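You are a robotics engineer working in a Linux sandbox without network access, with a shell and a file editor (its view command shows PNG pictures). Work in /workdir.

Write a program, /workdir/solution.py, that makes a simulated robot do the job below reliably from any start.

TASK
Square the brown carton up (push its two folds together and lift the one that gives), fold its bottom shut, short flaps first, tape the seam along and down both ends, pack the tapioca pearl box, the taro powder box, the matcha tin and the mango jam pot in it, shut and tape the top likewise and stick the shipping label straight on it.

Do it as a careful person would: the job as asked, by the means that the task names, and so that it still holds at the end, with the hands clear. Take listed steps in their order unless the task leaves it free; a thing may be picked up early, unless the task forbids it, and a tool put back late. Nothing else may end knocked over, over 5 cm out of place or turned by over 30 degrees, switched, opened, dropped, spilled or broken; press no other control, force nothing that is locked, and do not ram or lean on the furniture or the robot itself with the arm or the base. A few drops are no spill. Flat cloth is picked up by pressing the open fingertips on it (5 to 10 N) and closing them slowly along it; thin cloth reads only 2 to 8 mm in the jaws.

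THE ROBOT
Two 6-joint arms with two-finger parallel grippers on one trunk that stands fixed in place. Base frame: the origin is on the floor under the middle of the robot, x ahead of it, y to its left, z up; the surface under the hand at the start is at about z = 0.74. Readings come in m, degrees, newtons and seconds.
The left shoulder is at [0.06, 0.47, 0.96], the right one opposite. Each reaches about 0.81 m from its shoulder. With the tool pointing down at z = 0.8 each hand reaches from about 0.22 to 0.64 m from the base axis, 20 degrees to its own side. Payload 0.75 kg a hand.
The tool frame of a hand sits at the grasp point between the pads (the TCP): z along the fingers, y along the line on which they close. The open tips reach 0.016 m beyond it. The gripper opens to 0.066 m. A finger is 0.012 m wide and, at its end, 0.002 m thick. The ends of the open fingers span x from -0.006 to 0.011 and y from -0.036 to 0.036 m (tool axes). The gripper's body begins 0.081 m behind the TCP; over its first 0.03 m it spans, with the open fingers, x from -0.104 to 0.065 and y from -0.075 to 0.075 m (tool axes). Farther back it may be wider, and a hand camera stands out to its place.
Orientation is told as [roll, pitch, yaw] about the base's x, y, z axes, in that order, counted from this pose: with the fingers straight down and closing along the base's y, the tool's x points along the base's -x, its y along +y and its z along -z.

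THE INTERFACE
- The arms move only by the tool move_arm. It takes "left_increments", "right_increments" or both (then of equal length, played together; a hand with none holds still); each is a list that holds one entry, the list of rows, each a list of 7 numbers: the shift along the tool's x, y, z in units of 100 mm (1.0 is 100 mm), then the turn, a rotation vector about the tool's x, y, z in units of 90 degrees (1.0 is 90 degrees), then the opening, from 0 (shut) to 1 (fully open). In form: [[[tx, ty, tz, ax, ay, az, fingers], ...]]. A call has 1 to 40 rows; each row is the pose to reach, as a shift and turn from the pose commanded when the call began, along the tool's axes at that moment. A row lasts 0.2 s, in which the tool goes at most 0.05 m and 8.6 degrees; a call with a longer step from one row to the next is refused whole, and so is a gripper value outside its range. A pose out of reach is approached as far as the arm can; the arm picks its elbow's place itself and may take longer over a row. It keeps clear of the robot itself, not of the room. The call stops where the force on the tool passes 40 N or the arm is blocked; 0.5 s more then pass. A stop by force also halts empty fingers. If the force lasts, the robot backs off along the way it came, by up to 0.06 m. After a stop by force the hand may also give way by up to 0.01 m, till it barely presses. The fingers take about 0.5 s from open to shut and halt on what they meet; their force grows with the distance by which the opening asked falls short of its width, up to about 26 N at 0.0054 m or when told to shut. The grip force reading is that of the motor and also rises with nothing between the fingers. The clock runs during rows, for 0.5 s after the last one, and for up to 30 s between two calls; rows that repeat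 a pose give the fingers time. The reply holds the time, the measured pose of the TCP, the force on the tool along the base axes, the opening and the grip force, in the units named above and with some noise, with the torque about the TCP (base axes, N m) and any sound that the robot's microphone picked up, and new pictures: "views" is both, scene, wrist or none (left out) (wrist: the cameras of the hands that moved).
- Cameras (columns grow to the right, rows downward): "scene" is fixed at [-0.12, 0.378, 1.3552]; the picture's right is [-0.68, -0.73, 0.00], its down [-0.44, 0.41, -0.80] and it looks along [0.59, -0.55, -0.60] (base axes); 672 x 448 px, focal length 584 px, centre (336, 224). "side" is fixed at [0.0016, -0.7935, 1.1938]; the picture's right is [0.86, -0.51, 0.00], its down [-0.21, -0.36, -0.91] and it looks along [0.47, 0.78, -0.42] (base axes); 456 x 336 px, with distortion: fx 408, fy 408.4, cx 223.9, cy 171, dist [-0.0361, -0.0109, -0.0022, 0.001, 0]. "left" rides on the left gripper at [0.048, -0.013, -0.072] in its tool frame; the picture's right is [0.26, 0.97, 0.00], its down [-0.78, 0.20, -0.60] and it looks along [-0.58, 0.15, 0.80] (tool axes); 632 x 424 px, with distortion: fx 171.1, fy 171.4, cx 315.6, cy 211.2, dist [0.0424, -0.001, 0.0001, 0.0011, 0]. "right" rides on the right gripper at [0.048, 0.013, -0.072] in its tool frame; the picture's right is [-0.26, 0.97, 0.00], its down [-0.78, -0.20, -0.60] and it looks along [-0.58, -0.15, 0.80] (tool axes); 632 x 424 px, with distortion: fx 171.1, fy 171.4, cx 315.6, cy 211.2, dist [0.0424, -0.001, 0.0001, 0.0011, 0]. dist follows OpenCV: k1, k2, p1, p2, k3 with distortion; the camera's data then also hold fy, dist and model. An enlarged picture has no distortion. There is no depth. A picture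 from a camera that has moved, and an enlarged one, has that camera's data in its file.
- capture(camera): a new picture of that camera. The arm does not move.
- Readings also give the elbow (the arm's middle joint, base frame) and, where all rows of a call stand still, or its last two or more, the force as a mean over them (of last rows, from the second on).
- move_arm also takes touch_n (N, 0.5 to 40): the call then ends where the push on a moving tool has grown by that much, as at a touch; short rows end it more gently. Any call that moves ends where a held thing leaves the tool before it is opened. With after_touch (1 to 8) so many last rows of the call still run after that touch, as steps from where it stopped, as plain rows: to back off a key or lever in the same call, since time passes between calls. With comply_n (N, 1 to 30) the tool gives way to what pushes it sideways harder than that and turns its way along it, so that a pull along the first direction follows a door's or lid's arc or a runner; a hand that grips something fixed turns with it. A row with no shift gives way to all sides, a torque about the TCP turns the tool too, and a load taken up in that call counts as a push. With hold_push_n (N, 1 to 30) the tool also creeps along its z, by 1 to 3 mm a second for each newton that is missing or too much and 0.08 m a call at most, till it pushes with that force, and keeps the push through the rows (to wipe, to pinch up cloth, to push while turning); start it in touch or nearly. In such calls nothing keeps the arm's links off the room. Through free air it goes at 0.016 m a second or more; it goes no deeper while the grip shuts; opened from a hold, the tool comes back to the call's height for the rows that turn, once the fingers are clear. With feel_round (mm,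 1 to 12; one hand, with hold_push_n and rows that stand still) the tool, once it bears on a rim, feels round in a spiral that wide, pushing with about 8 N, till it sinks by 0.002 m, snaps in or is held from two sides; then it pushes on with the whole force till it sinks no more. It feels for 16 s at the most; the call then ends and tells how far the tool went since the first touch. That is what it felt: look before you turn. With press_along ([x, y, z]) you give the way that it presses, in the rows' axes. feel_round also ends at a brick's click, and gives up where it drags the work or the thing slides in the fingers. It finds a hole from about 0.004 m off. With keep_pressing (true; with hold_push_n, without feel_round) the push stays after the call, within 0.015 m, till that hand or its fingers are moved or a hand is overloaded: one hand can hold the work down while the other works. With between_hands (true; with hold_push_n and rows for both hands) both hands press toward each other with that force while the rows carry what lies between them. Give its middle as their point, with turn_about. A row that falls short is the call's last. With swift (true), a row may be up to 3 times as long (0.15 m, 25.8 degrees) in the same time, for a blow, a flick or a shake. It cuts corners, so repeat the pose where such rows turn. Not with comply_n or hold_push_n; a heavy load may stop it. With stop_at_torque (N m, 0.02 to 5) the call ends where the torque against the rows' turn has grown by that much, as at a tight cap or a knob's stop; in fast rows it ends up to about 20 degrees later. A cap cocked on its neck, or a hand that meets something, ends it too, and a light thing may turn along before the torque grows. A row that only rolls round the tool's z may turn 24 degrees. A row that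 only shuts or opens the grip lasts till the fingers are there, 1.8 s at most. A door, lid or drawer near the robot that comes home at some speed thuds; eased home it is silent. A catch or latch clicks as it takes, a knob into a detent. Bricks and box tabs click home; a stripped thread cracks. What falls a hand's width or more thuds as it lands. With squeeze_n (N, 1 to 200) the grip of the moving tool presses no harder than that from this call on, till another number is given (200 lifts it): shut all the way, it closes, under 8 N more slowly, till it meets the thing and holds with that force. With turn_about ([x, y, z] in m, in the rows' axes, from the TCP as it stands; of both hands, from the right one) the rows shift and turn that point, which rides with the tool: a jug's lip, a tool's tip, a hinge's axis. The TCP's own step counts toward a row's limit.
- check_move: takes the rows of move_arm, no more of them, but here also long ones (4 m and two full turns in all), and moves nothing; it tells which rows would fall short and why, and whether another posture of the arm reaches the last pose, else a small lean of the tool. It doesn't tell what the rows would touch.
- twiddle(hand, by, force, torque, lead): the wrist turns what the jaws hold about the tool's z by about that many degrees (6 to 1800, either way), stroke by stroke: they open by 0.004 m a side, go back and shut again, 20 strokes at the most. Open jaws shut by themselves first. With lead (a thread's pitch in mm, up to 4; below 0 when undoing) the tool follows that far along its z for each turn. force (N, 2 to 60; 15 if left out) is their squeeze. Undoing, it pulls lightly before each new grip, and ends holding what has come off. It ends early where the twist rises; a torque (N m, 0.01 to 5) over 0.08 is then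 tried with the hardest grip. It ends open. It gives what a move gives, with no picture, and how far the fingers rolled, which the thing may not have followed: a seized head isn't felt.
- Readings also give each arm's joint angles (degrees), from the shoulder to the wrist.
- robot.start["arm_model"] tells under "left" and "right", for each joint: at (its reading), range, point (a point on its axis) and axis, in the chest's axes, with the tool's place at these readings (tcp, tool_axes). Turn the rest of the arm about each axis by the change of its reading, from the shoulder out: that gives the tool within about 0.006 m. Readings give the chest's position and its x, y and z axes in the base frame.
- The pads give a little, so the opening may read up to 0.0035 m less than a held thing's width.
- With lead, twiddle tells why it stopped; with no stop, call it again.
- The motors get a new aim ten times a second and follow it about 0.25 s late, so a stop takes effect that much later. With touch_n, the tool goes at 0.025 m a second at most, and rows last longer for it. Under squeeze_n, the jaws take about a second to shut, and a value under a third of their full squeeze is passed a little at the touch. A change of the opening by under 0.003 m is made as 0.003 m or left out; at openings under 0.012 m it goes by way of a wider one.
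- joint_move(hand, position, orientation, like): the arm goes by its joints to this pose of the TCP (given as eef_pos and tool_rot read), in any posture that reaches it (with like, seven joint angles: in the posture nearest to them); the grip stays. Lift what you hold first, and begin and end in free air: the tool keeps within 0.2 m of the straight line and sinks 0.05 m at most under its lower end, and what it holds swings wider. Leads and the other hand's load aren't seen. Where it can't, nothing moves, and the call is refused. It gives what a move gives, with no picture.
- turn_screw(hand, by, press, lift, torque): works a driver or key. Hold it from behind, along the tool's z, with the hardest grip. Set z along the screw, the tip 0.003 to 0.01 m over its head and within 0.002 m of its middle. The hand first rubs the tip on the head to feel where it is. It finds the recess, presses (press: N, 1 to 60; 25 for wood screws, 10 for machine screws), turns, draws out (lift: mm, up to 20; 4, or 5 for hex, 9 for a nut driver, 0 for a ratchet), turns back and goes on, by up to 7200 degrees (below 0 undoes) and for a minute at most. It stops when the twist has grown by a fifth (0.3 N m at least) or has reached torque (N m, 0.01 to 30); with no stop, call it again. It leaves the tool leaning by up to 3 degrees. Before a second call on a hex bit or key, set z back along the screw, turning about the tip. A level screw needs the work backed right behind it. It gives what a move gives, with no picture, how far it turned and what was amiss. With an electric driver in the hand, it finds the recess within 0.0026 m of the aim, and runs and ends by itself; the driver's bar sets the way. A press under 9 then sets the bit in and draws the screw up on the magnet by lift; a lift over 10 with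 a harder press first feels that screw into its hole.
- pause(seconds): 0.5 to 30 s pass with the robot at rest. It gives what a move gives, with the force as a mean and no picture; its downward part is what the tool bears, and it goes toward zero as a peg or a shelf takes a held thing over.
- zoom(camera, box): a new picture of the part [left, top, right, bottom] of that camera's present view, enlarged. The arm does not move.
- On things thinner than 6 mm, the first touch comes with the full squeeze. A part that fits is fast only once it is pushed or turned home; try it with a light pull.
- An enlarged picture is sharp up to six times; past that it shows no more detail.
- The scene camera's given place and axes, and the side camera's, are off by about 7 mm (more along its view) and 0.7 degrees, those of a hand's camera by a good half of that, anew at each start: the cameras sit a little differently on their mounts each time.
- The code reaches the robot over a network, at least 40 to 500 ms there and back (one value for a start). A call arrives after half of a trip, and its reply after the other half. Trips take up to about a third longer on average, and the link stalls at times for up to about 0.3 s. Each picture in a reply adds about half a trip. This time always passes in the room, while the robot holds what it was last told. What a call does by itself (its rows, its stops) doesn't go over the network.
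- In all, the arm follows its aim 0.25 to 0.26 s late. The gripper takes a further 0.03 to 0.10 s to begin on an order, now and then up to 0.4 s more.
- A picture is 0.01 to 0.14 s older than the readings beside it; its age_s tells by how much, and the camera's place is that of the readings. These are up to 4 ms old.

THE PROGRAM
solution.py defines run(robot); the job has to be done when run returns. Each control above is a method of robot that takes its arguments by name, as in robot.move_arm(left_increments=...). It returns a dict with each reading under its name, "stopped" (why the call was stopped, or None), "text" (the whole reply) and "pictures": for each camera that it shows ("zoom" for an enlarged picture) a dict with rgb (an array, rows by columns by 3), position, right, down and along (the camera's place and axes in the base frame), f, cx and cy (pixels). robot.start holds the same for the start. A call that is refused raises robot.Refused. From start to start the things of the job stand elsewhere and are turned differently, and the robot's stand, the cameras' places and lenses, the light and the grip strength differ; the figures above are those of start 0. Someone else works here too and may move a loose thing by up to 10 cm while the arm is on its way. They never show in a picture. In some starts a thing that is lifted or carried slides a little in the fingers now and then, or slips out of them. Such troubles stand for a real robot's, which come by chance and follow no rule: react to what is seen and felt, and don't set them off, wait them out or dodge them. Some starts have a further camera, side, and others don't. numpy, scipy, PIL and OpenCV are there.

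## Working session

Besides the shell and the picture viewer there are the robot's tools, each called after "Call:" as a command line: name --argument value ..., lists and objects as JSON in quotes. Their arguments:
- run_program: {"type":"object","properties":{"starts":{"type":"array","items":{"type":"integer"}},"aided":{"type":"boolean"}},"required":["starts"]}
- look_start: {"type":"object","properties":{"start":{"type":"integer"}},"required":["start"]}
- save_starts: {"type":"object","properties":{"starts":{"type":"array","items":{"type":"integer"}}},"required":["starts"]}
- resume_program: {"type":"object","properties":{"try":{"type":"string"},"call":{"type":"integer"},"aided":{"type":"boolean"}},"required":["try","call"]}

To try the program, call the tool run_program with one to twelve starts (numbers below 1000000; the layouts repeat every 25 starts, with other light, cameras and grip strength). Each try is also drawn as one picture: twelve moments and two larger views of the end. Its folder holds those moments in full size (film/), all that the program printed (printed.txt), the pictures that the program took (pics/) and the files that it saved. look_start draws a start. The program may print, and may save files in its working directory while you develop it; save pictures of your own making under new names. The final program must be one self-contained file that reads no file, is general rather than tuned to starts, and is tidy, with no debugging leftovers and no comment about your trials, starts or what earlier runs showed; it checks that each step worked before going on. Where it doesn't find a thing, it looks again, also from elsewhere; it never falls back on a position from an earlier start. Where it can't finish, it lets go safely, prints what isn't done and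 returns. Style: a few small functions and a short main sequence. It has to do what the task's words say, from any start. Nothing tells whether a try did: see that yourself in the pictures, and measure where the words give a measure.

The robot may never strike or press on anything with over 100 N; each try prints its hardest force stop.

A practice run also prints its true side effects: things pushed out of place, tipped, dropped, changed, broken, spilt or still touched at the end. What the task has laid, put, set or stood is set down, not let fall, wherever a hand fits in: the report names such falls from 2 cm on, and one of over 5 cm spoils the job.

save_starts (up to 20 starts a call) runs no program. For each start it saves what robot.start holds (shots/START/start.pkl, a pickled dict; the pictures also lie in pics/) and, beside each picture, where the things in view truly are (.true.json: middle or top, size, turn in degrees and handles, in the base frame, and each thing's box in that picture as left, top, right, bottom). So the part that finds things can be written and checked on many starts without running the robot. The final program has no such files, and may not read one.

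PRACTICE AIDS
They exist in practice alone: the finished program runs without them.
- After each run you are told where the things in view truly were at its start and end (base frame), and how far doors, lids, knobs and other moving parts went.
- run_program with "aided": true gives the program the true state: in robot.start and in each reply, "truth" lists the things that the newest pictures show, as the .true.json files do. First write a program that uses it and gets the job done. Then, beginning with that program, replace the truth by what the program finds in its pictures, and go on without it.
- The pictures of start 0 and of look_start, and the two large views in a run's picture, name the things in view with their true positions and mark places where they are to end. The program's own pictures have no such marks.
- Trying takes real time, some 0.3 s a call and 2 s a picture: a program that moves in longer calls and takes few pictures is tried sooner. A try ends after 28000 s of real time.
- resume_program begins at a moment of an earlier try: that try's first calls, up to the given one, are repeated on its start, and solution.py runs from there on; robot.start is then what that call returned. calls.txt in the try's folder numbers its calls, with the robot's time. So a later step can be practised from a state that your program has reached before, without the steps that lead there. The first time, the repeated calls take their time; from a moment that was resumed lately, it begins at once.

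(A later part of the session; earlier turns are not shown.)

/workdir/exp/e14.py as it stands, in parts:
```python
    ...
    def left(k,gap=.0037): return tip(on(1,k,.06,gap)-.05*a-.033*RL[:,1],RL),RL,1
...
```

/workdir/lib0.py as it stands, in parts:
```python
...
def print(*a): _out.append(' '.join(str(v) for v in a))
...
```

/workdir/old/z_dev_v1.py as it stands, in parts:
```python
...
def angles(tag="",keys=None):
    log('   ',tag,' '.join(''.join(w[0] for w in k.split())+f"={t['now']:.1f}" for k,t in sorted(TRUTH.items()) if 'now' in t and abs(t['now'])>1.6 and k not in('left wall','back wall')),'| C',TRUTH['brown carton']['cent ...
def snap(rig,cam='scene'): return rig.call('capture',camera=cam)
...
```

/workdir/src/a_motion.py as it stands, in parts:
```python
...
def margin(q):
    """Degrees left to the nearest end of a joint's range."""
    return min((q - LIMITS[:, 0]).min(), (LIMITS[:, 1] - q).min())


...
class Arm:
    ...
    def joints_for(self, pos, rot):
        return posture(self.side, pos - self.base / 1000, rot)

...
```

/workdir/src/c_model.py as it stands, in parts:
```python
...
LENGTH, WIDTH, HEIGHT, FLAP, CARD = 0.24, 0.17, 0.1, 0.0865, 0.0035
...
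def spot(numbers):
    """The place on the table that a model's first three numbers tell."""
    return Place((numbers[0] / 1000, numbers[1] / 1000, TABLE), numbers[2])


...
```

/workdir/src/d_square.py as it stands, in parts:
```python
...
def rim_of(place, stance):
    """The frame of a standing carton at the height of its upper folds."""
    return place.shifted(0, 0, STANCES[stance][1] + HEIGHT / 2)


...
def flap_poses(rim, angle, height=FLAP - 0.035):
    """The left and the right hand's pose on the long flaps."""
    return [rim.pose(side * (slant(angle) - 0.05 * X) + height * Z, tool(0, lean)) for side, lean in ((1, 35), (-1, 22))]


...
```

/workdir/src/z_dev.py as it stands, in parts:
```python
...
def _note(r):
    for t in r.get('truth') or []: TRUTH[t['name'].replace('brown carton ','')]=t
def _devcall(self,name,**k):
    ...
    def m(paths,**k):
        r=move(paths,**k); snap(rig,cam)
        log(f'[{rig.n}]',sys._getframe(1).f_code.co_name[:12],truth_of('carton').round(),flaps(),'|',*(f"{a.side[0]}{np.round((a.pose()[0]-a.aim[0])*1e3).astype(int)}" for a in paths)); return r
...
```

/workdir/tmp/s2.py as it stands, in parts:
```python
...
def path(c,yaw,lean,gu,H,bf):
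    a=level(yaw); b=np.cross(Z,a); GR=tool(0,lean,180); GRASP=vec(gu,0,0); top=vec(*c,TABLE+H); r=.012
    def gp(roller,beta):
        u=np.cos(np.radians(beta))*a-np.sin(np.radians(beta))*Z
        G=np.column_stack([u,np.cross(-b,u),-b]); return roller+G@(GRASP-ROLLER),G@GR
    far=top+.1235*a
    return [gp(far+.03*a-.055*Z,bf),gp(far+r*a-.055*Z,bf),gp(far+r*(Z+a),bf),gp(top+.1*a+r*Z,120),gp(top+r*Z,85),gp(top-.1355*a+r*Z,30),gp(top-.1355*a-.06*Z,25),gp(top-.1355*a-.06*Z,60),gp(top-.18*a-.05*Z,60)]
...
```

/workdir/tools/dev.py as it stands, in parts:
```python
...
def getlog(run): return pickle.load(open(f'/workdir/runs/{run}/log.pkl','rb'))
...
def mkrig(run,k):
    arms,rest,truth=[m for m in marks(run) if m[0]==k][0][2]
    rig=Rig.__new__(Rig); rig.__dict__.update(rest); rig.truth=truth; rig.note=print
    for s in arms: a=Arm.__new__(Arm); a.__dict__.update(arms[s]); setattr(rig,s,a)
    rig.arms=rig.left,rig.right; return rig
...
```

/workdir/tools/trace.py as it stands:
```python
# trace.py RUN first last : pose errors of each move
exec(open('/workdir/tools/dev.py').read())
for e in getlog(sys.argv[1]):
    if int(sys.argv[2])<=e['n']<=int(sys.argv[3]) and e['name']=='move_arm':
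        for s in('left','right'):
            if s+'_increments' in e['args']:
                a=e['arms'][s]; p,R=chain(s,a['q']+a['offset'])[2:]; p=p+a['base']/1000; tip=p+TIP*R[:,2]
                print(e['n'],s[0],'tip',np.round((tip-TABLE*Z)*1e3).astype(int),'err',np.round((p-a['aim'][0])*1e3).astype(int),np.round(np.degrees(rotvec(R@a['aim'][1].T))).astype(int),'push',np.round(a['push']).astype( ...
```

```bash
cd /workdir && cat tools/dev.py | head -40; python3 tools/trace.py 101_start1 476 486 | cut -c1-220; sed -n 480,486p runs/101_start1/calls.txt | cut -c1-200; python3 tools/trace.py 101_start5 478 488 | cut -c1-220
```

```text
import sys,glob,pickle,json
src=''.join(open(f).read() for f in sorted(glob.glob('/workdir/src/[a-y]_*.py')))
exec(compile(src,'src','exec'))
np.set_printoptions(precision=3, suppress=True, linewidth=200)
def getlog(run): return pickle.load(open(f'/workdir/runs/{run}/log.pkl','rb'))
def loadpic(f):
    c=json.load(open(f.replace('.png','.json')))
    for k in('position','right','down','along'): c[k]=np.array(c[k])
    c['rgb']=cv2.imread(f)[...,::-1].copy(); return c
import types
_m=sys.modules['devplace']=types.ModuleType('devplace'); _m.Place=Place
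def marks(run): return pickle.load(open(f'/workdir/runs/{run}/marks.pkl','rb'))
def mkrig(run,k):
    arms,rest,truth=[m for m in marks(run) if m[0]==k][0][2]
    rig=Rig.__new__(Rig); rig.__dict__.update(rest); rig.truth=truth; rig.note=print
    for s in arms: a=Arm.__new__(Arm); a.__dict__.update(arms[s]); setattr(rig,s,a)
    rig.arms=rig.left,rig.right; return rig
KO=np.array([(-.005,0,-.161,.051),(-.099,0,-.11,.031),(0,.027,-.019,.044),(0,-.027,-.019,.044),(0,.032,-.079,.057),(0,-.032,-.079,.057)])
def ko(pos,rot):
    p=pos+KO[:,:3]@rot.T; o=np.stack([p[:,0]-.167,p[:,2]-.823],-1)
    return np.linalg.norm(np.maximum(o,0),axis=-1)+np.minimum(o.max(-1),0)-KO[:,3]
477 l tip [ 376 -110  224] err [ 0  3 -3] [0 0 0] push [0 0 0] F [-7  5  2] w 65.9
478 l tip [ 375 -113  200] err [-1  0  3] [0 0 0] push [0 0 0] F [-7  8  4] w 65.9
479 l tip [ 374 -115  199] err [-2 -2  2] [0 1 0] push [  0   0 -14] F [-6  5 18] w 65.9
480 r tip [258 -64 206] err [-2  1 -5] [0 0 0] push [0 0 0] F [0 0 1] w 65.9
481 r tip [259 -64 154] err [-1  1 -3] [0 0 0] push [0 0 0] F [0 1 1] w 65.9
482 r tip [258 -64 153] err [-1  1 -4] [-1  0  0] push [0 0 0] F [1 0 7] w 2.3
483 r tip [261 -68 158] err [-35  26  25] [ 3 -1  6] push [0 0 0] F [-22  -5  32] w 30.8
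484 r tip [263 -68 155] err [-48  38  29] [35 45  6] push [ 2 -1 -3] F [ 1  1 -1] w 41.3
485 r tip [262 -68 164] err [-1  1  9] [ 1 -1  0] push [0 0 0] F [ 2  1 -3] w 54.2
486 r tip [273 -97 216] err [-3  0  9] [ 1 -1  0] push [0 0 0] F [ 1  1 -2] w 54.2
480 1097.7 s move_arm
481 1099.4 s move_arm
482 1100.6 s move_arm
483 1105.5 s move_arm
484 1106.5 s move_arm
485 1107.3 s move_arm
486 1108.8 s move_arm
479 l tip [ 376 -111  226] err [-2  1  0] [0 0 0] push [0 0 0] F [-6  6  0] w 65.5
480 l tip [ 377 -112  200] err [-1  0  3] [0 0 0] push [0 0 0] F [-1  1  2] w 65.7
481 l tip [ 378 -112  199] err [0 0 2] [0 1 0] push [  0   0 -14] F [ 0  1 18] w 65.3
482 r tip [262 -63 210] err [ 1  1 -1] [0 0 0] push [0 0 0] F [-1 -2  0] w 65.7
483 r tip [259 -65 151] err [-2 -1 -5] [-1  0  0] push [0 0 0] F [0 0 2] w 65.7
484 r tip [259 -65 151] err [-2 -1 -5] [-1  0  1] push [0 0 0] F [-1 -2  3] w 2.5
485 r tip [292 -92 130] err [-6  1 -3] [ 0 -1  2] push [0 0 0] F [-6 -3  2] w 2.7
486 r tip [ 322 -113  118] err [-1 -1 -1] [ 0  0 -1] push [ 2 -1 -3] F [-1  3  1] w 48.1
487 r tip [ 322 -114   68] err [ 5 -5 -1] [ 0  0 -1] push [ 0  0 -5] F [ 0 -4 12] w 46.6
```

```bash
cd /workdir && cat > tmp/q17.py <<'E'
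import sys; sys.path.insert(0,'tools')
from dev import *
for run in ['101_start17','101_start0','101_start1','101_start5','101_start8','101_start15']:
    rig=mkrig(run,4)
    print(run, rig.left.base.round(1), rig.left.offset.round(1))
    for n in ((381,-154,-39),):
      rim=rim_of(spot(n),'on its flaps')
      for h in (FLAP+0.02,FLAP-.035):
        for arm,(p,R,_) in zip(rig.arms,flap_poses(rim,62,h)):
            q=arm.joints_for(p,R); print('  ',arm.side,p.round(3),q.round(),round(margin(q),1))
E
python3 tmp/q17.py
```

```text
101_start17 [-3.5  1.5  0.1] [ 0.8  0.2  0.  -2.8 -2.1  2.2]
   left [ 0.415 -0.083  1.047] [ 61.  54.  11. -12.  82.  20.] -8.7
   right [ 0.335 -0.216  1.048] [ 55.   2.  92. -22.  87.  95.] 38.7
   left [ 0.415 -0.083  0.992] [ 61.  45.  41. -14.  62.  25.] 20.9
   right [ 0.335 -0.216  0.993] [ 55.   4. 101. -22.  78.  99.] 48.1
101_start0 [-1.2  0.9  0.3] [ 0.1 -0.1 -0.1 -1.   1.9  0.2]
   left [ 0.415 -0.083  1.047] [ 61.  51.  18. -13.  78.  21.] -1.9
   right [ 0.335 -0.216  1.048] [ 54.   2.  92. -22.  87.  95.] 39.2
   left [ 0.415 -0.083  0.992] [ 61.  44.  42. -14.  62.  25.] 22.0
   right [ 0.335 -0.216  0.993] [ 54.   4. 101. -23.  77.  99.] 48.6
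101_start1 [-2.   0.8  1.3] [ 0.6  0.   0.3 -0.7 -1.3 -0.1]
   left [ 0.415 -0.083  1.047] [ 61.  51.  19. -13.  78.  21.] -1.4
   right [ 0.335 -0.216  1.048] [ 55.   2.  92. -22.  87.  95.] 38.7
   left [ 0.415 -0.083  0.992] [ 61.  44.  42. -14.  62.  25.] 22.1
   right [ 0.335 -0.216  0.993] [ 55.   4. 101. -22.  78.  99.] 48.1
101_start5 [ 2.2 -0.1 -0.2] [-0.4 -0.3  0.1  1.9  1.2  0.6]
   left [ 0.415 -0.083  1.047] [ 61.  48.  23. -13.  76.  22.] 3.1
   right [ 0.335 -0.216  1.048] [ 54.   3.  92. -22.  87.  94.] 38.8
   left [ 0.415 -0.083  0.992] [ 61.  43.  44. -14.  61.  26.] 23.6
   right [ 0.335 -0.216  0.993] [ 54.   4. 100. -23.  78.  98.] 48.3
101_start8 [0.9 3.5 3.5] [-1.4  0.1  0.1  4.2  0.7 -0.2]
   left [ 0.415 -0.083  1.047] [ 61.  51.  19. -13.  78.  21.] -1.1
   right [ 0.335 -0.216  1.048] [ 54.   3.  91. -22.  87.  95.] 38.9
   left [ 0.415 -0.083  0.992] [ 61.  44.  42. -14.  61.  26.] 22.0
   right [ 0.335 -0.216  0.993] [ 54.   5. 100. -23.  78.  99.] 48.3
101_start15 [ 1.6 -0.6 -0.1] [-0.1  0.1 -0.3 -0.3  0.6 -3.9]
   left [ 0.415 -0.083  1.047] [ 61.  48.  23. -13.  76.  22.] 3.4
   right [ 0.335 -0.216  1.048] [ 54.   2.  92. -22.  87.  94.] 38.8
   left [ 0.415 -0.083  0.992] [ 61.  43.  44. -14.  61.  26.] 23.7
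   right [ 0.335 -0.216  0.993] [ 54.   4. 100. -23.  78.  98.] 48.2
```

```bash
cd /workdir && cat > tools/fl.py <<'E'
import sys; sys.path.insert(0,'tools')
from dev import *
run,a,b=sys.argv[1],int(sys.argv[2]),int(sys.argv[3])
for e in getlog(run):
    if a<=e['n']<=b and e['reply'].get('truth'):
        T={t['name'].replace('brown carton ',''):t for t in e['reply']['truth']}
        print(e['n'],' '.join(''.join(w[0] for w in k.split())+f"={t['now']:.1f}" for k,t in sorted(T.items()) if 'now' in t), T.get('brown carton',{}).get('centre'),T.get('brown carton',{}).get('yaw'))
E
python3 tools/fl.py 101_start1 455 532; python3 tools/fl.py 101_start5 470 480; ls runs/101_start1/pics | sed -n '1,400p' | awk -F_ '$1>=474 && $1<=492' | grep png; python3 - <<'E'
import pickle,sys
sys.path.insert(0,'/workdir/tools')
from dev import *
for e in getlog('101_start1'):
    if e['n'] in (483,484): print(e['reply']['text'][:900])
E
```

```text
455 bbf=90.0 btf=-1.5 bw=90.6 ftf=-1.5 ltf=1.2 rbf=89.8 rtf=0.2 rw=89.4 [0.384, -0.121, 0.792] -25.0
456 bbf=90.0 btf=-1.5 bw=90.6 ftf=-1.5 ltf=1.2 rbf=89.8 rtf=0.2 rw=89.4 [0.384, -0.121, 0.792] -25.0
457 bbf=90.0 btf=-1.5 bw=90.6 ftf=-1.5 ltf=1.2 rbf=89.8 rtf=0.2 rw=89.4 [0.384, -0.121, 0.792] -25.0
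458 bbf=90.0 btf=-1.5 bw=90.6 ftf=-1.5 ltf=1.2 rbf=89.8 rtf=0.2 rw=89.4 [0.384, -0.121, 0.792] -25.0
459 bbf=90.0 btf=-1.5 bw=90.6 ftf=-1.5 ltf=1.2 rbf=89.8 rtf=0.2 rw=89.4 [0.384, -0.121, 0.792] -25.0
460 btf=-1.5 bw=90.6 fbf=90.1 ftf=-1.5 lbf=89.8 ltf=1.2 lw=89.4 rtf=0.2 rw=89.4 [0.384, -0.121, 0.792] -25.0
461 bbf=90.0 btf=-1.5 bw=90.6 fbf=90.1 ftf=-1.5 ltf=1.2 lw=89.4 rtf=0.2 rw=89.4 [0.384, -0.121, 0.792] -25.0
462 bbf=90.0 btf=-1.5 bw=90.6 fbf=90.1 ftf=-1.5 ltf=1.2 lw=89.4 rtf=0.2 rw=89.4 [0.384, -0.121, 0.792] -25.0
463 bbf=90.0 btf=-0.4 bw=90.6 fbf=90.1 ftf=-1.1 ltf=1.2 lw=89.4 rtf=0.2 rw=89.4 [0.384, -0.121, 0.792] -25.0
464 bbf=90.0 btf=-0.3 bw=90.6 fbf=90.1 ftf=-1.0 ltf=1.2 lw=89.4 rtf=0.2 rw=89.4 [0.384, -0.121, 0.792] -25.0
465 bbf=90.0 btf=-0.5 bw=90.6 fbf=90.1 ftf=-0.3 ltf=1.2 lw=89.4 rtf=0.2 rw=89.4 [0.386, -0.114, 0.793] -28.0
466 bbf=90.0 btf=-0.7 bw=90.6 fbf=90.1 ftf=-0.1 ltf=1.2 lw=89.4 rtf=0.2 rw=89.4 [0.387, -0.107, 0.792] -31.0
467 bbf=90.0 btf=-0.7 bw=90.6 fbf=90.1 ftf=0.0 ltf=1.2 lw=89.4 rtf=0.2 rw=89.4 [0.39, -0.1, 0.792] -34.0
468 bbf=90.0 btf=-0.4 bw=90.6 fbf=90.1 ftf=0.0 ltf=1.2 lw=89.4 rtf=0.2 rw=89.4 [0.391, -0.093, 0.792] -37.0
469 bbf=90.0 btf=-0.2 bw=90.6 fbf=90.1 ftf=0.1 ltf=1.2 lw=89.4 rtf=0.2 rw=89.4 [0.391, -0.093, 0.792] -37.0
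470 bbf=90.0 btf=-0.2 bw=90.6 fbf=90.1 ftf=0.1 ltf=1.2 lw=89.4 rtf=0.2 rw=89.4 [0.391, -0.093, 0.792] -37.0
471 bbf=90.0 btf=-0.2 bw=90.6 ftf=0.1 ltf=1.2 lw=89.4 rbf=89.8 rtf=0.2 rw=89.4 [0.391, -0.093, 0.792] -37.0
472 bbf=90.0 btf=-0.2 bw=90.6 ftf=0.1 ltf=1.2 rbf=89.8 rtf=0.2 rw=89.4 [0.391, -0.093, 0.792] -37.0
473 bbf=90.0 btf=-0.2 bw=90.6 ftf=0.1 ltf=1.2 rbf=89.8 rtf=0.2 rw=89.4 [0.391, -0.093, 0.792] -37.0
474 bbf=90.0 btf=-0.2 bw=90.6 ftf=0.1 ltf=1.2 rbf=89.8 rtf=0.2 rw=89.4 [0.391, -0.093, 0.792] -37.0
475 bbf=90.0 btf=-0.2 bw=90.6 ftf=0.1 ltf=1.2 rbf=89.8 rtf=0.2 rw=89.4 [0.391, -0.093, 0.792] -37.0
476 bbf=90.0 btf=-0.2 bw=90.6 ftf=0.1 ltf=1.2 rbf=89.8 rtf=0.2 rw=89.4 [0.391, -0.093, 0.792] -37.0
477 btf=-0.2 bw=90.6 fbf=90.1 ftf=0.1 lbf=89.8 ltf=1.2 lw=89.4 rtf=0.2 rw=89.4 [0.391, -0.093, 0.792] -37.0
478 btf=-0.2 bw=90.6 fbf=90.0 ftf=0.7 lbf=89.8 ltf=1.2 lw=89.4 rtf=0.2 rw=89.4 [0.391, -0.093, 0.792] -37.0
479 btf=-0.2 bw=90.6 fbf=90.0 ftf=2.6 lbf=89.8 ltf=1.2 lw=89.4 rtf=0.2 rw=89.4 [0.391, -0.093, 0.792] -37.0
480 btf=-0.2 bw=90.6 fbf=90.0 ftf=2.7 lbf=89.7 ltf=1.2 lw=89.4 rtf=0.2 rw=89.4 [0.391, -0.093, 0.792] -37.0
481 btf=-0.2 bw=90.6 fbf=90.0 ftf=2.7 lbf=89.7 ltf=1.2 lw=89.4 rtf=0.2 rw=89.4 [0.391, -0.093, 0.792] -37.0
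482 btf=-0.2 bw=90.6 fbf=90.0 ftf=2.7 lbf=89.7 ltf=-0.8 lw=89.4 rtf=0.2 rw=89.4 [0.391, -0.093, 0.792] -37.0
483 btf=-0.2 bw=90.6 fbf=90.0 ftf=2.6 lbf=89.7 ltf=2.4 lw=89.3 rtf=0.2 rw=89.4 [0.395, -0.093, 0.792] -35.0
484 btf=-0.2 bw=90.6 fbf=90.0 ftf=2.3 lbf=89.7 ltf=1.9 lw=89.4 rtf=0.2 rw=89.4 [0.396, -0.093, 0.792] -35.0
485 btf=-0.2 bw=90.6 fbf=90.0 ftf=1.7 lbf=89.7 ltf=0.9 lw=89.4 rtf=0.2 rw=89.4 [0.395, -0.093, 0.792] -35.0
486 btf=-0.2 bw=90.6 fbf=90.0 ftf=1.7 lbf=89.7 ltf=0.9 lw=89.4 rtf=0.2 rw=89.4 [0.395, -0.093, 0.792] -35.0
487 btf=-0.2 bw=90.6 fbf=90.0 ftf=1.7 lbf=89.7 ltf=0.9 lw=89.4 rtf=0.2 rw=89.4 [0.395, -0.093, 0.792] -35.0
488 btf=-0.2 bw=90.6 fbf=90.0 ftf=1.5 lbf=89.7 ltf=0.9 lw=89.4 rtf=0.2 rw=89.4 [0.395, -0.093, 0.792] -35.0
489 bbf=90.0 btf=-0.2 bw=90.6 fbf=90.0 ftf=1.5 lbf=89.7 ltf=0.9 lw=89.4 rtf=0.2 [0.395, -0.093, 0.792] -35.0
490 bbf=90.0 btf=-0.2 bw=90.6 fbf=90.0 ftf=1.5 lbf=89.7 ltf=0.9 lw=89.4 rtf=0.2 [0.395, -0.093, 0.792] -35.0
491 bbf=90.0 btf=-0.2 bw=90.6 fbf=90.0 ftf=1.5 lbf=89.7 ltf=0.9 lw=89.4 rtf=0.2 [0.395, -0.093, 0.792] -35.0
492 bbf=90.0 btf=-0.2 bw=90.6 fbf=90.0 ftf=1.5 lbf=89.7 ltf=0.9 lw=89.4 rtf=0.2 [0.395, -0.093, 0.792] -35.0
493 bbf=90.0 btf=-0.2 bw=90.6 fbf=90.0 ftf=1.5 lbf=89.7 ltf=0.9 lw=89.4 rtf=0.2 [0.395, -0.093, 0.792] -35.0
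494 bbf=90.0 btf=-0.2 bw=90.6 fbf=90.0 ftf=1.5 lbf=89.7 ltf=0.9 lw=89.4 rtf=0.2 [0.395, -0.093, 0.792] -35.0
495 bbf=90.0 btf=-0.2 bw=90.6 fbf=90.0 ftf=1.5 lbf=89.7 ltf=0.9 lw=89.4 rtf=0.2 [0.395, -0.093, 0.792] -35.0
496 bbf=90.0 btf=-0.2 bw=90.6 fbf=90.0 ftf=1.5 lbf=89.7 ltf=0.9 lw=89.4 rtf=0.2 [0.395, -0.093, 0.792] -35.0
497 bbf=90.0 btf=-0.2 bw=90.6 fbf=90.0 ftf=1.5 lbf=89.7 ltf=0.9 lw=89.4 rtf=0.2 [0.395, -0.093, 0.792] -35.0
498 bbf=90.0 btf=-0.2 bw=90.6 fbf=90.0 ftf=1.5 lbf=89.7 ltf=0.9 lw=89.4 rtf=0.2 [0.395, -0.093, 0.792] -35.0
499 btf=-0.2 bw=90.6 fbf=90.0 ftf=1.5 lbf=89.7 ltf=0.9 lw=89.4 rtf=0.2 [0.395, -0.093, 0.792] -35.0
500 btf=-0.2 bw=90.6 fbf=90.0 ftf=1.5 lbf=89.7 ltf=0.9 lw=89.4 rtf=0.2 [0.395, -0.093, 0.792] -35.0
501 btf=-0.2 bw=90.6 fbf=90.0 ftf=1.5 lbf=89.7 ltf=0.9 lw=89.4 rtf=0.2 [0.395, -0.093, 0.792] -35.0
502 bbf=90.0 btf=-0.2 bw=90.6 fbf=90.0 ftf=1.5 lbf=89.7 ltf=0.9 lw=89.4 rtf=0.2 [0.395, -0.093, 0.792] -35.0
503 bbf=90.0 btf=-0.2 bw=90.6 fbf=90.0 ftf=1.5 lbf=89.7 ltf=0.9 lw=89.4 rtf=0.2 [0.395, -0.093, 0.792] -35.0
504 bbf=90.0 btf=-0.2 bw=90.6 fbf=90.0 ftf=1.5 lbf=89.7 ltf=0.9 lw=89.4 rtf=0.2 [0.395, -0.093, 0.792] -35.0
505 btf=-0.2 bw=90.6 fbf=90.0 ftf=1.5 lbf=89.7 ltf=0.9 lw=89.4 rtf=0.2 [0.395, -0.093, 0.792] -35.0
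506 btf=-0.2 bw=90.6 fbf=90.0 ftf=1.5 lbf=89.7 ltf=0.9 lw=89.4 rtf=0.2 [0.395, -0.093, 0.792] -35.0
507 btf=-0.2 bw=90.6 fbf=90.0 ftf=1.5 lbf=89.7 ltf=0.9 lw=89.4 rtf=0.2 [0.395, -0.093, 0.792] -35.0
508 bbf=90.0 btf=-0.2 bw=90.6 fbf=90.0 ftf=1.5 lbf=89.7 ltf=0.9 lw=89.4 rtf=0.2 [0.395, -0.093, 0.792] -35.0
509 bbf=90.0 btf=-0.2 bw=90.6 fbf=90.0 ftf=1.5 lbf=89.7 ltf=0.9 lw=89.4 rtf=0.2 [0.395, -0.093, 0.792] -35.0
510 bbf=90.0 btf=-0.2 bw=90.6 ftf=1.5 ltf=0.9 rbf=89.7 rtf=0.2 rw=89.4 [0.395, -0.093, 0.792] -35.0
511 bbf=90.0 btf=-0.2 bw=90.6 ftf=1.5 ltf=0.9 rbf=89.7 rtf=0.2 rw=89.4 [0.395, -0.093, 0.792] -35.0
512 bbf=90.0 btf=-0.2 bw=90.6 ftf=1.5 ltf=0.9 rbf=89.7 rtf=0.2 rw=89.4 [0.395, -0.093, 0.792] -35.0
513 btf=-0.2 bw=90.6 ftf=1.5 ltf=0.9 rbf=89.7 rtf=0.2 rw=89.4 [0.395, -0.093, 0.792] -35.0
514 btf=-0.2 bw=90.6 ftf=1.5 ltf=0.9 rbf=89.7 rtf=0.2 rw=89.4 [0.395, -0.093, 0.792] -35.0
515 btf=-0.2 bw=90.6 ftf=1.5 ltf=0.9 rbf=89.7 rtf=0.2 rw=89.4 [0.395, -0.093, 0.792] -35.0
516 btf=-0.2 bw=90.6 fbf=90.0 ftf=1.5 lbf=89.7 ltf=0.9 lw=89.4 rtf=0.2 rw=89.4 [0.395, -0.093, 0.792] -35.0
517 bbf=90.0 btf=-0.2 bw=90.6 fbf=90.0 ftf=1.5 lbf=89.7 ltf=0.9 lw=89.4 rtf=0.2 [0.395, -0.093, 0.792] -35.0
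518 bbf=90.0 btf=-0.2 bw=90.6 fbf=90.0 ftf=1.5 lbf=89.7 ltf=0.9 lw=89.4 rtf=0.2 [0.395, -0.093, 0.792] -35.0
519 bbf=90.0 btf=-0.2 bw=90.6 fbf=90.0 ftf=1.5 lbf=89.7 ltf=0.9 lw=89.4 rtf=0.2 [0.395, -0.093, 0.792] -35.0
520 bbf=90.0 btf=-0.2 bw=90.6 fbf=90.0 ftf=1.5 rbf=89.7 rtf=0.2 rw=89.4 [0.395, -0.093, 0.792] -35.0
521 bbf=90.0 btf=-0.2 bw=90.6 fbf=90.0 ftf=1.5 rbf=89.7 rtf=0.2 rw=89.4 [0.395, -0.093, 0.792] -35.0
522 bbf=90.0 btf=-0.2 bw=90.6 fbf=90.0 ftf=1.5 rbf=89.7 rtf=0.2 rw=89.4 [0.395, -0.093, 0.792] -35.0
523 bbf=90.0 btf=-0.2 bw=90.6 ftf=1.5 ltf=0.9 rbf=89.7 rtf=0.2 rw=89.4 [0.395, -0.093, 0.792] -35.0
524 bbf=90.0 btf=-0.2 bw=90.6 ftf=1.5 ltf=0.9 rbf=89.7 rtf=0.2 rw=89.4 [0.395, -0.093, 0.792] -35.0
525 bbf=90.0 btf=-0.2 bw=90.6 ftf=1.5 ltf=0.9 rbf=89.7 rtf=0.2 rw=89.4 [0.395, -0.093, 0.792] -35.0
526 bbf=90.0 btf=-0.2 bw=90.6 ftf=1.5 ltf=0.9 rbf=89.7 rtf=0.2 rw=89.4 [0.395, -0.093, 0.792] -35.0
527 bbf=90.0 btf=-0.2 bw=90.6 ftf=1.5 ltf=0.9 rbf=89.7 rtf=0.2 rw=89.4 [0.395, -0.093, 0.792] -35.0
528 bbf=90.0 btf=-0.2 bw=90.6 ftf=1.5 ltf=0.9 rbf=89.7 rtf=0.2 rw=89.4 [0.395, -0.093, 0.792] -35.0
529 bbf=90.0 btf=-0.2 bw=90.6 ftf=1.5 ltf=0.9 rbf=89.7 rtf=0.2 rw=89.4 [0.395, -0.093, 0.792] -35.0
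530 btf=-0.2 bw=90.6 fbf=90.0 ftf=1.5 lbf=89.7 ltf=0.9 lw=89.4 rtf=0.2 rw=89.4 [0.395, -0.093, 0.792] -35.0
531 btf=-0.2 bw=90.6 fbf=90.0 ftf=1.5 lbf=89.7 ltf=0.9 lw=89.4 rtf=0.2 rw=89.4 [0.395, -0.093, 0.792] -35.0
532 btf=-0.2 bw=90.6 fbf=90.0 ftf=2.0 ltf=0.9 lw=89.4 rbf=89.7 rtf=0.2 rw=89.4 [0.396, -0.093, 0.792] -35.0
470 bbf=90.0 btf=-0.3 bw=90.6 fbf=90.0 ftf=-0.6 ltf=1.2 lw=89.4 rtf=0.3 rw=89.4 [0.394, -0.091, 0.793] -36.0
471 bbf=90.0 btf=-0.3 bw=90.6 fbf=90.0 ftf=-1.0 ltf=1.2 lw=89.4 rtf=0.3 rw=89.4 [0.394, -0.09, 0.792] -37.0
472 bbf=90.0 btf=-0.3 bw=90.6 fbf=90.0 ftf=-1.0 ltf=1.2 lw=89.4 rtf=0.3 rw=89.4 [0.394, -0.09, 0.792] -37.0
473 bbf=90.0 btf=-0.3 bw=90.6 ftf=-1.0 ltf=1.2 lw=89.4 rbf=89.8 rtf=0.3 rw=89.4 [0.394, -0.09, 0.792] -37.0
474 btf=-0.3 bw=90.6 ftf=-1.0 ltf=1.2 rbf=89.8 rtf=0.3 rw=89.4 [0.394, -0.09, 0.792] -37.0
475 btf=-0.3 bw=90.6 ftf=-1.0 ltf=1.2 rbf=89.8 rtf=0.3 rw=89.4 [0.394, -0.09, 0.792] -37.0
476 btf=-0.3 bw=90.6 ftf=-1.0 ltf=1.2 rbf=89.8 rtf=0.3 rw=89.4 [0.394, -0.09, 0.792] -37.0
477 btf=-0.3 bw=90.6 ftf=-1.0 ltf=1.2 rbf=89.8 rtf=0.3 rw=89.4 [0.394, -0.09, 0.792] -37.0
478 btf=-0.3 bw=90.6 ftf=-1.0 ltf=1.2 rbf=89.8 rtf=0.3 rw=89.4 [0.394, -0.09, 0.792] -37.0
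479 btf=-0.3 bw=90.6 fbf=90.0 ftf=-1.0 lbf=89.8 ltf=1.2 lw=89.4 rtf=0.3 rw=89.4 [0.394, -0.09, 0.792] -37.0
480 btf=-0.3 bw=90.6 fbf=90.0 ftf=-0.8 lbf=89.8 ltf=1.2 lw=89.4 rtf=0.3 rw=89.4 [0.394, -0.09, 0.792] -37.0
476_left.png
487_left.png
491_right.png
clock: 1105.5
left_eef_pos: [0.3917, -0.0958, 0.9447]
left_tool_rot: [-15.7, -86.2, -102.0]
left_wrist_force: [0.8, -1.9, 15.7]
left_ft_torque: [0.22, 0.16, -0.13]
left_width: 0.0659
left_grasp_force: 0.0
left_joint angles: [42.5, 61.2, 0.0, 47.3, 91.1, 74.9, -107.1]
left_elbow: [0.2749, 0.2731, 1.0519]
right_eef_pos: [0.2623, -0.0797, 0.902]
right_tool_rot: [59.2, -19.8, 34.8]
right_wrist_force: [-21.5, -5.1, 31.6]
right_ft_torque: [-1.53, -1.18, -0.85]
right_width: 0.0308
right_grasp_force: 32.9
right_joint angles: [40.2, 19.6, 0.0, 118.9, 81.2, 58.1, -64.4]
right_elbow: [0.1799, -0.369, 1.223]
right joints allow a turn about the tool's z of: [240.0, -110.0]
chest position: [-0.0008, 0.0001, 0.96]
chest axes: [[1.0, 0.0, 0.0009], [0.0, 1.0, 0.0], [-0.0009, 0.0, 1.0]]
clock: 1106.5
left_eef_pos: [0.392, -0.0958, 0.9456]
left_tool_rot: [-16.8, -86.3, -100.9]
left_wrist_force: [-0.9, 0.8, 1.2]
left_ft_torque: [0.04, -0.07, 0.08]
left_width: 0.0659
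left_grasp_force: 0.0
left_joint angles: [42.5, 61.2, 0.0, 47.2, 91.3, 74.9, -107.1]
left_elbow: [0.2749, 0.2731, 1.0519]
right_eef_pos: [0.2638, -0.0801, 0.8986]
right_tool_rot: [59.5, -19.2, 34.4]
right_wrist_force: [1.0, 1.3, -1.3]
right_ft_torque: [0.0, -0.03, -0.03]
right_width: 0.0413
right_grasp_force: 0.1
right_joint angles: [39.9, 20.3, 0.0, 118.7, 81.4, 58.3, -64.3]
right_elbow: [0.183, -0.3671, 1.221]
right joints allow a turn about the tool's z of: [240.0, -110.0]
chest position: [0.0003, -0.0, 0.9602]
chest axes: [[1.0, 0.0, 0.0], [0.0, 1.0, 0.0], [0.0, 0.0, 1.0]]
stops so far: 1, the hardest at 40 N
stopped in row 2 (right hand): the force on the tool passed its limit at 40 N (the readings are fr
```

```bash
cd /workdir && cat src/f_goods.py src/g_tape.py src/h_label.py
```

```text
# ---------------------------------------------------------------- the goods

BITE = 0.007                            # from the top of a thing down to the grasp point
PACKING = 15, 180                       # the lean and roll with which a hand fits into the carton
STYLES = list(product((0, 15, 30, 38, 45, 52), (0, 180), (0, 13, -13, 21, -21)))     # lean, roll and sideways swing
SLOTS = (1, 1), (1, -1), (-1, 1), (-1, -1)      # far or near, left or right
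ASIDE = range(260, 501, 40), range(100, 381, 40), range(-90, 90, 30)        # x, y and yaw of spots out of the way
HANDY = range(280, 461, 20), range(-60, 61, 15), range(0, 61, 15)           # and of spots that both hands reach


def hold(name, place, spin, lean, roll, swing=0):
    """The pose of a hand that holds one of the goods across its width."""
    swung = place.axes @ turn(level(spin), swing)
    return place.at(0, 0, GOODS[name][2] - BITE) + 0.011 * swung[:, 2] * (X + Y), swung @ tool(spin, lean, roll)


def bulk(name, place):
    """One of the goods as balls."""
    length, width, height = GOODS[name]
    return np.array([(*place.at(end * (length - width) / 2, 0, height / 2), 0.033) for end in (-1, 1)])


def free_spots(rig, name, xs, ys, yaws, merit=1.0):
    """(merit, place) for the places at which the thing has room."""
    room, places = Room(rig.boxes(name)), [spot(n) for n in product(xs, ys, [0] if name in POTS else yaws)]
    gaps = [min(room.clearance(bulk(name, place)), spare(rig, bulk(name, place)) - 0.025) for place in places]
    return [(min(merit, gap / 0.025), place) for gap, place in zip(gaps, places) if gap > 0]


def best_grip(rig, arm, name, place, style):
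    """(ease, grip) for the best of the grips of this style."""
    def ease(grip):
        pos, rot = hold(name, place, *grip)
        return rig.ease(arm, [(pos, rot), (pos + 0.07 * Z, rot)], name), grip

    return max(ease((spin, *style)) for spin in range(0, 360, 15 if name in POTS else 180))


def plan_carry(rig, name, spots):
    """The best arm, grip, spot and grip at that spot, for bringing a thing to one of the spots."""
    takes = [(*best_grip(rig, arm, name, rig.places[name], style), arm) for arm in rig.arms for style in STYLES]
    takes = [(take * (1 - abs(grip[3]) / 30), grip, arm) for take, grip, arm in takes if take > 0]
    best, plan = 0, None
    for take, grip, arm in sorted(takes, key=lambda take: 0.002 * take[1][1] - take[0]):
        for merit, place in sorted(spots, key=lambda spot: -spot[0]):
            if take * merit > 1.1 * best:
                leave, last_grip = best_grip(rig, arm, name, place, grip[1:3])
                if take * min(merit, leave) > best:
                    best, plan = take * min(merit, leave), (arm, grip, place, last_grip)
    if not plan:
        raise Failed(f'the {name} is out of reach')
    return plan


def shut_on(rig, arm, name, width):
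    if arm.trail() > 0.01:
        raise Failed(f'something is in the way of the hand at the {name}')
    rig.go(arm, grip=0)
    if abs(arm.width - width) > 0.006:
        raise Failed(f'the {name} is not in the fingers')


def pick(rig, arm, name, grip):
    park(rig, rig.other(arm))
    pos, rot = hold(name, rig.places[name], *grip)
    rig.travel(arm, pos + 0.07 * Z, rot, 1)
    place = confirm(rig, arm, name)
    pos, rot = hold(name, place, *grip)
    rig.go(arm, pos + 0.05 * Z, rot)
    rig.go(arm, pos, step=0.012)
    shut_on(rig, arm, name, GOODS[name][1])
    del rig.things[name]
    arm.load = [(*rot.T @ (ball[:3] - pos), ball[3]) for ball in bulk(name, place)]
    arm.weight, arm.source = (1.3, np.zeros(3)), (pos, rot)
    rig.go(arm, pos + 0.07 * Z)


def put(rig, arm, pos, rot, way=(0.07 * Z,)):
    """Come down by way of these offsets, let go and go back."""
    rig.travel(arm, pos + way[0], rot)
    rig.move({arm: [(pos + offset, rot, None) for offset in (*way[1:], 0.015 * Z)]}, step=0.012)
    arm.unload()
    rig.go(arm, pos, step=0.005)
    rig.go(arm, grip=1)
    rig.move({arm: [(pos + offset, rot, None) for offset in way[::-1]]}, step=0.02)


def shift(rig, name, spots):
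    arm, grip, place, last_grip = plan_carry(rig, name, spots)
    pick(rig, arm, name, grip)
    put(rig, arm, *hold(name, place, *last_grip))
    rig.places[name] = place
    locate(rig, name, [look(rig, arm)])


def stow(rig, name, carton, end, side):
    """The hand is nearly as wide as the carton: it swings its fingers aside and threads in end by end."""
    _, width, height = GOODS[name]
    swing = turn(X, 15 * side)
    pos = vec(end * 0.055, side * 0.012, 2 * CARD) + swing @ vec(0, side * width / 2, height - BITE)
    way = [carton.axes @ vec(0, side * out, up) for out, up in
           ((0.002, 0.21), (0.002, 0.08), (-0.009, 0.068), (-0.009, 0.04), (0, 0.03))]
    put(rig, rig.right, carton.at(*pos), carton.axes @ swing @ tool(90 - 90 * end, *PACKING), way)


def clear_way(rig, zone):
    """Move the goods that are in the zone aside, if need be from hand to hand by way of the table."""
    for _ in range(10):
        blocking = [name for name in GOODS if Room(zone).clearance(bulk(name, rig.places[name])) < 0]
        if not blocking:
            return
        name = max(blocking, key=lambda name: rig.places[name].centre[1])
        shift(rig, name, free_spots(rig, name, *ASIDE) + free_spots(rig, name, *HANDY, 0.2))
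    raise Failed('there is no room for the carton')


def pack(rig, name):
    def packing(place):
        return best_grip(rig, rig.right, name, place, PACKING)

    carton = find_carton(rig, carton_model('upright', rig.places['carton']), rig.arms)
    if packing(rig.places[name])[0] < 0.4:
        shift(rig, name, [(min(merit, packing(place)[0]), place) for merit, place in free_spots(rig, name, *HANDY)])
    ease, grip = packing(rig.places[name])
    if ease < 0:
        raise Failed(f'the {name} is out of reach')
    pick(rig, rig.right, name, grip)
    end, side = SLOTS[len(rig.packed)]
    stow(rig, name, carton, end, side)
    if not agrees(rig, thing_model(name, carton.shifted(0.055 * end, 0.035 * side, 2 * CARD)), 0.4, [rig.right]):
        raise Failed(f'the {name} is not in the carton')
    rig.packed.append(name)


# ---------------------------------------------------------------- the tape gun

ROLLER = vec(0.228, -0.0325, 0)         # from the middle of the handle: x along it, z along the roll's axis
GUN = [(0.1245, 0.0265, 0, 0.06), (0.18, -0.015, 0, 0.035), (0.217, -0.025, 0, 0.033), (-0.05, 0, 0, 0.022),
       (0, 0, 0, 0.022)]
GUN_HEIGHT = 0.029
GUN_GRASP = vec(0.0406, 0, 0.001), tool(0, 42, 180)
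GUN_REST = Place((0.37, -0.645, TABLE), 0)
END = LENGTH / 2 + CARD + 0.012         # the roller's middle when it touches an end wall


def handle_pose(place, height=0.0, grip=None):
    return place.at(*(GUN_GRASP[0] + (GUN_HEIGHT + height) * Z)), place.axes @ GUN_GRASP[1], grip


def grasp_gun(rig):
    arm = rig.right
    rig.travel(arm, *handle_pose(rig.places['tape gun'], 0.09, 0.8))
    place = confirm(rig, arm, 'tape gun')
    rig.move({arm: [handle_pose(place, 0.06), handle_pose(place)]}, step=0.012)
    shut_on(rig, arm, 'tape gun', 0.02)
    del rig.things['tape gun']
    return place


def leave_gun(rig, place):
    rig.release([rig.right], 0.8, 0.09)
    rig.places['tape gun'] = place
    if not locate(rig, 'tape gun', [look(rig, rig.right)]).near(place, 0.025, 12):
        raise Failed('the tape gun is not at its place')


def slide_gun(rig, goal):
    grasp_gun(rig)
    rig.move({rig.right: [handle_pose(goal)]}, step=0.012)
    leave_gun(rig, goal)


def carry_gun(arm, grasp):
    """grasp: the hand's pose in the gun's frame."""
    def in_hand(point):
        return grasp[1].T @ (point - grasp[0])

    arm.load = [(*in_hand(ball[:3]), ball[3]) for ball in GUN]
    arm.weight, arm.point = (3.0, in_hand(vec(0.105, 0.01, 0))), in_hand(ROLLER)


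def see_grasp(rig):
    """The gun sags in the fingers. Gives the hand's pose in the gun's frame."""
    view = look(rig, rig.right)
    pos, rot = rig.right.pose()

    def grasp(n):
        return GUN_GRASP[0] + n[:3] / 1000, rotmat(np.radians(n[3:])) @ GUN_GRASP[1]

    def build(n):
        at, own = grasp(n)
        axes = rot @ own.T
        return [(placed(boxes, pos - axes @ (at + GUN_HEIGHT * Z), axes), *colours)
                for boxes, *colours in LOOKS['tape gun'][0]]

    model = Model(build, (-3, 0, -1, 0, -7, -1), (3, 1, 3, 1, 7, 1), 0.008)
    fit([view], model, (24, 12, 6, 3, 2))
    rig.note('grasp', model)
    if model.share < 0.3:
        raise Failed('the tape gun does not sit well in the fingers')
    carry_gun(rig.right, grasp(model.numbers))
    return grasp(model.numbers)


def gun_pose(top, grasp, along, height, slope):
    """The roller is at this point of the seam; at slope 90 the handle stands straight over it."""
    axes = top.axes @ turn(Y, slope) @ turn(X, 90)
    return top.at(along, 0, height) + axes @ (grasp[0] - ROLLER), axes @ grasp[1], None


def take_gun(rig, top):
    """Bring it to the carton's far end."""
    arm, place = rig.right, grasp_gun(rig)
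    carry_gun(arm, GUN_GRASP)
    arm.source = arm.aim
    rig.move({arm: [handle_pose(place, 0.12)]}, step=0.012)
    rig.travel(arm, *gun_pose(top, see_grasp(rig), END + 0.025, 0.05, 100))


def put_gun_down(rig, place):
    arm = rig.right
    if not arm.load:
        return slide_gun(rig, place)
    rig.travel(arm, *handle_pose(place, 0.11))
    rig.move({arm: [handle_pose(place, 0.03)]}, step=0.012)
    arm.unload()
    rig.move({arm: [handle_pose(place)]}, step=0.008)
    leave_gun(rig, place)


def hold_aside(rig, top):
    """The left hand leaves the seam and bears on the carton next to it."""
    left, rot = rig.left, tool(-65, 65)
    left.push = 0 * Z
    rig.move({left: [(left.aim[0] + top.axes @ vec(0, aside, 0.03), None, None) for aside in (0, 0.1)]})
    rig.move({left: [top.pose(vec(0, 0.064, height), rot) for height in (0.02, 0)]}, step=0.015)
    bear_down(rig, left, 18)


def lay_tape(rig, top, force):
    """One strip from the far wall over the top and down the near wall. Gives whether it is whole: tape that
    sticks is heard to rip off the roll every few centimetres, and a strip that ends is heard to snap."""
    arm, grasp = rig.right, see_grasp(rig)
    steep = next((slope for slope in range(135, 110, -3)
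                  if margin(arm.joints_for(*gun_pose(top, grasp, END + 0.012, -0.035, slope)[:2])) > 12), 110)

    def roll(points, push, step=0.008):
        arm.push = top.axes @ push
        reply = rig.move({arm: [gun_pose(top, grasp, along, height, min(slope, steep))
                                for along, height, slope in points]}, step=step)
        return ''.join(line for line in reply['text'].splitlines() if line.startswith('heard'))

    def stuck(sounds, rips):
        return sounds.count('rip') >= rips and 'snap' not in sounds

    def far_wall():
        roll([(END + 0.025, 0.05, 100), (END + 0.025, -0.02, 120), (END + 0.012, -0.035, 135)], 0 * X, 0.025)
        roll([(END - 0.002, -0.034, 135)], (1 - force) * X, 0.004)
        return 'rip' in roll([(END - 0.002, 0, 135)], Z - force * X)

    def far_half():
        return stuck(roll([(END - 0.001, 0.01, 130), (END - 0.008, 0.018, 125), (END - 0.018, 0.017, 120)], Z - 2 * X)
                     + roll([(END - 0.02, 0.012, 120)], -2 * X - 6 * Z)
                     + roll([(0.07, 0.012, 100), (0.01, 0.012, 85)], -1.5 * X - 6 * Z), 3)

    def near_half():
        hold_aside(rig, top)
        return stuck(roll([(-0.06, 0.012, 65), (-0.105, 0.012, 45), (-0.125, 0.012, 35)], -0.5 * X - 5 * Z)
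                     + roll([(-0.142, 0.008, 30)], -Z) + roll([(-0.142, -0.006, 30), (-0.13, -0.006, 30)], 0 * X)
                     + roll([(0.008 - END, -0.006, 30)], 5 * X), 3)

    def near_wall():
        for push in (5, 6.5, 8):
            roll([(0.008 - END, -0.006, 30)], push * X)
            if 'rip' in roll([(0.008 - END, -0.039, 30)], push * X - Z):
                return True
        return False

    whole = far_wall() and far_half() and near_half() and near_wall()
    along, height, _ = top.axes.T @ (arm.aim[0] + arm.aim[1] @ arm.point - top.centre)
    if along < -LENGTH / 2:
        roll([(-END - 0.025, height, 40)], 0 * X)
        roll([(-END - 0.04, 0.05, 45), (-END - 0.025, 0.12, 58)], 0 * X, 0.015)
    else:
        roll([(along + 0.02, 0.05, 100)], 0 * X)
    return whole


# ---------------------------------------------------------------- the label

LABEL = 0.114, 0.076
LABEL_HEIGHT = 0.075
LABEL_END = vec(0.009 - LABEL[0] / 2, 0, 0)
PEEL = (-0.045, 0, 0.015), (0, 0, 0.002), (-0.02, 0, 0.012), (-0.07, 0, 0.04), (-0.1, 0, 0.13)
LAY = ((0.02, 0, 0.1), (0.022, 0, 0.065), (0.009, 0, 0.045), (0.002, 0, 0.022), (0, 0, 0.005),
       (0, 0, 0.008), (-0.03, 0, 0.01), (-0.06, 0, 0.06))


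def label_poses(label, offsets, azimuth, lean):
    """The left hand's poses at the label's near end."""
    return [label.pose(LABEL_END + offset, tool(azimuth, lean, 90)) for offset in offsets]


def label_model(place):
    def build(n):
        at = spot(n)
        return [([box((*at.centre[:2], place.centre[2]), at.axes, (*LABEL, 0.0004))], 'white cream', 'card orange table')]
    return Model(build, place.numbers(), (20, 20, 10), 0.008)


def take_label(rig, poses):
    """Pinch the end that stands out over the feeder and draw the label off."""
    arm = rig.left
    rig.travel(arm, *poses[0][:2], 0.45)
    rig.move({arm: poses[1:2]}, step=0.008)
    rig.go(arm, grip=0)
    rig.move({arm: poses[2:]}, step=0.012)
    arm.load = [(0, y, z, 0.045) for y, z in ((0, 0.04), (0.03, 0.085), (-0.03, 0.085))]


def lay_label(rig, goal, poses):
    """The far end, which droops, lands first. The right hand holds the label down while the left lets go."""
    left, right = rig.arms

    def press(along, across, height, grip=0):
        return goal.pose(vec(along, across, height), tool(90, 20), grip)

    rig.travel(left, *poses[0])
    rig.move({left: poses[1:5]}, step=0.006)
    left.load = []
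    rig.travel(right, *press(0.02, 0, 0.05))
    rig.move({right: [press(0.02, 0, 0.001)]}, step=0.008)
    bear_down(rig, right, 7)
    rig.go(left, poses[5][0], grip=0.15)
    rig.move({left: poses[6:]}, step=0.006)
    rig.travel(left, vec(0.3, 0.2, 1.0), tool(-60, 20))
    dabs = [press(along, across, height, 0.85) for across in (0.02, -0.02) for along in (0.021, 0.007, -0.007, -0.021)
            for height in (0.025, 0, -0.001, 0, 0.025)]
    rig.move({right: [press(0.02, 0, 0.025)] + dabs}, step=0.012)
    right.push = 0 * Z
    rig.go(right, right.aim[0] + 0.1 * Z)
```

```bash
cd /workdir && ls runs/101_start8/pics | grep png | tail -8 | tr '\n' ' '; cat tools/mont.py; python3 - <<'E'
import cv2,numpy as np,glob
fs=sorted(glob.glob('/workdir/runs/101_start8/pics/*left.png'))[-4:]
print(fs)
ims=[cv2.imread(f) for f in (fs[1],fs[3])]
cv2.imwrite('/workdir/tmp/m.png',np.hstack(ims))
E
```

```text
723_right.png 727_left.png 729_right.png 731_left.png 752_left.png 754_right.png 756_left.png 758_right.png import sys, numpy as np
from PIL import Image, ImageDraw
def mont(files, out, cols=3, scale=1.0, labels=None):
    ims=[Image.open(f).convert('RGB') if isinstance(f,str) else Image.fromarray(f) for f in files]
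    w=int(max(i.width for i in ims)*scale); h=int(max(i.height for i in ims)*scale)
    rows=(len(ims)+cols-1)//cols
    M=Image.new('RGB',(w*cols,h*rows))
    for k,i in enumerate(ims):
        i=i.resize((int(i.width*scale),int(i.height*scale)),Image.LANCZOS)
        d=ImageDraw.Draw(i)
        lab=labels[k] if labels else (files[k][-40:] if isinstance(files[k],str) else str(k))
        d.rectangle([0,0,6*len(lab)+4,12],fill=(0,0,0)); d.text((2,0),lab,fill=(255,255,0))
        M.paste(i,((k%cols)*w,(k//cols)*h))
    M.save(out)
if __name__=='__main__':
    mont(sys.argv[4:],sys.argv[1],int(sys.argv[2]),float(sys.argv[3]))
['/workdir/runs/101_start8/pics/727_left.png', '/workdir/runs/101_start8/pics/731_left.png', '/workdir/runs/101_start8/pics/752_left.png', '/workdir/runs/101_start8/pics/756_left.png']
```

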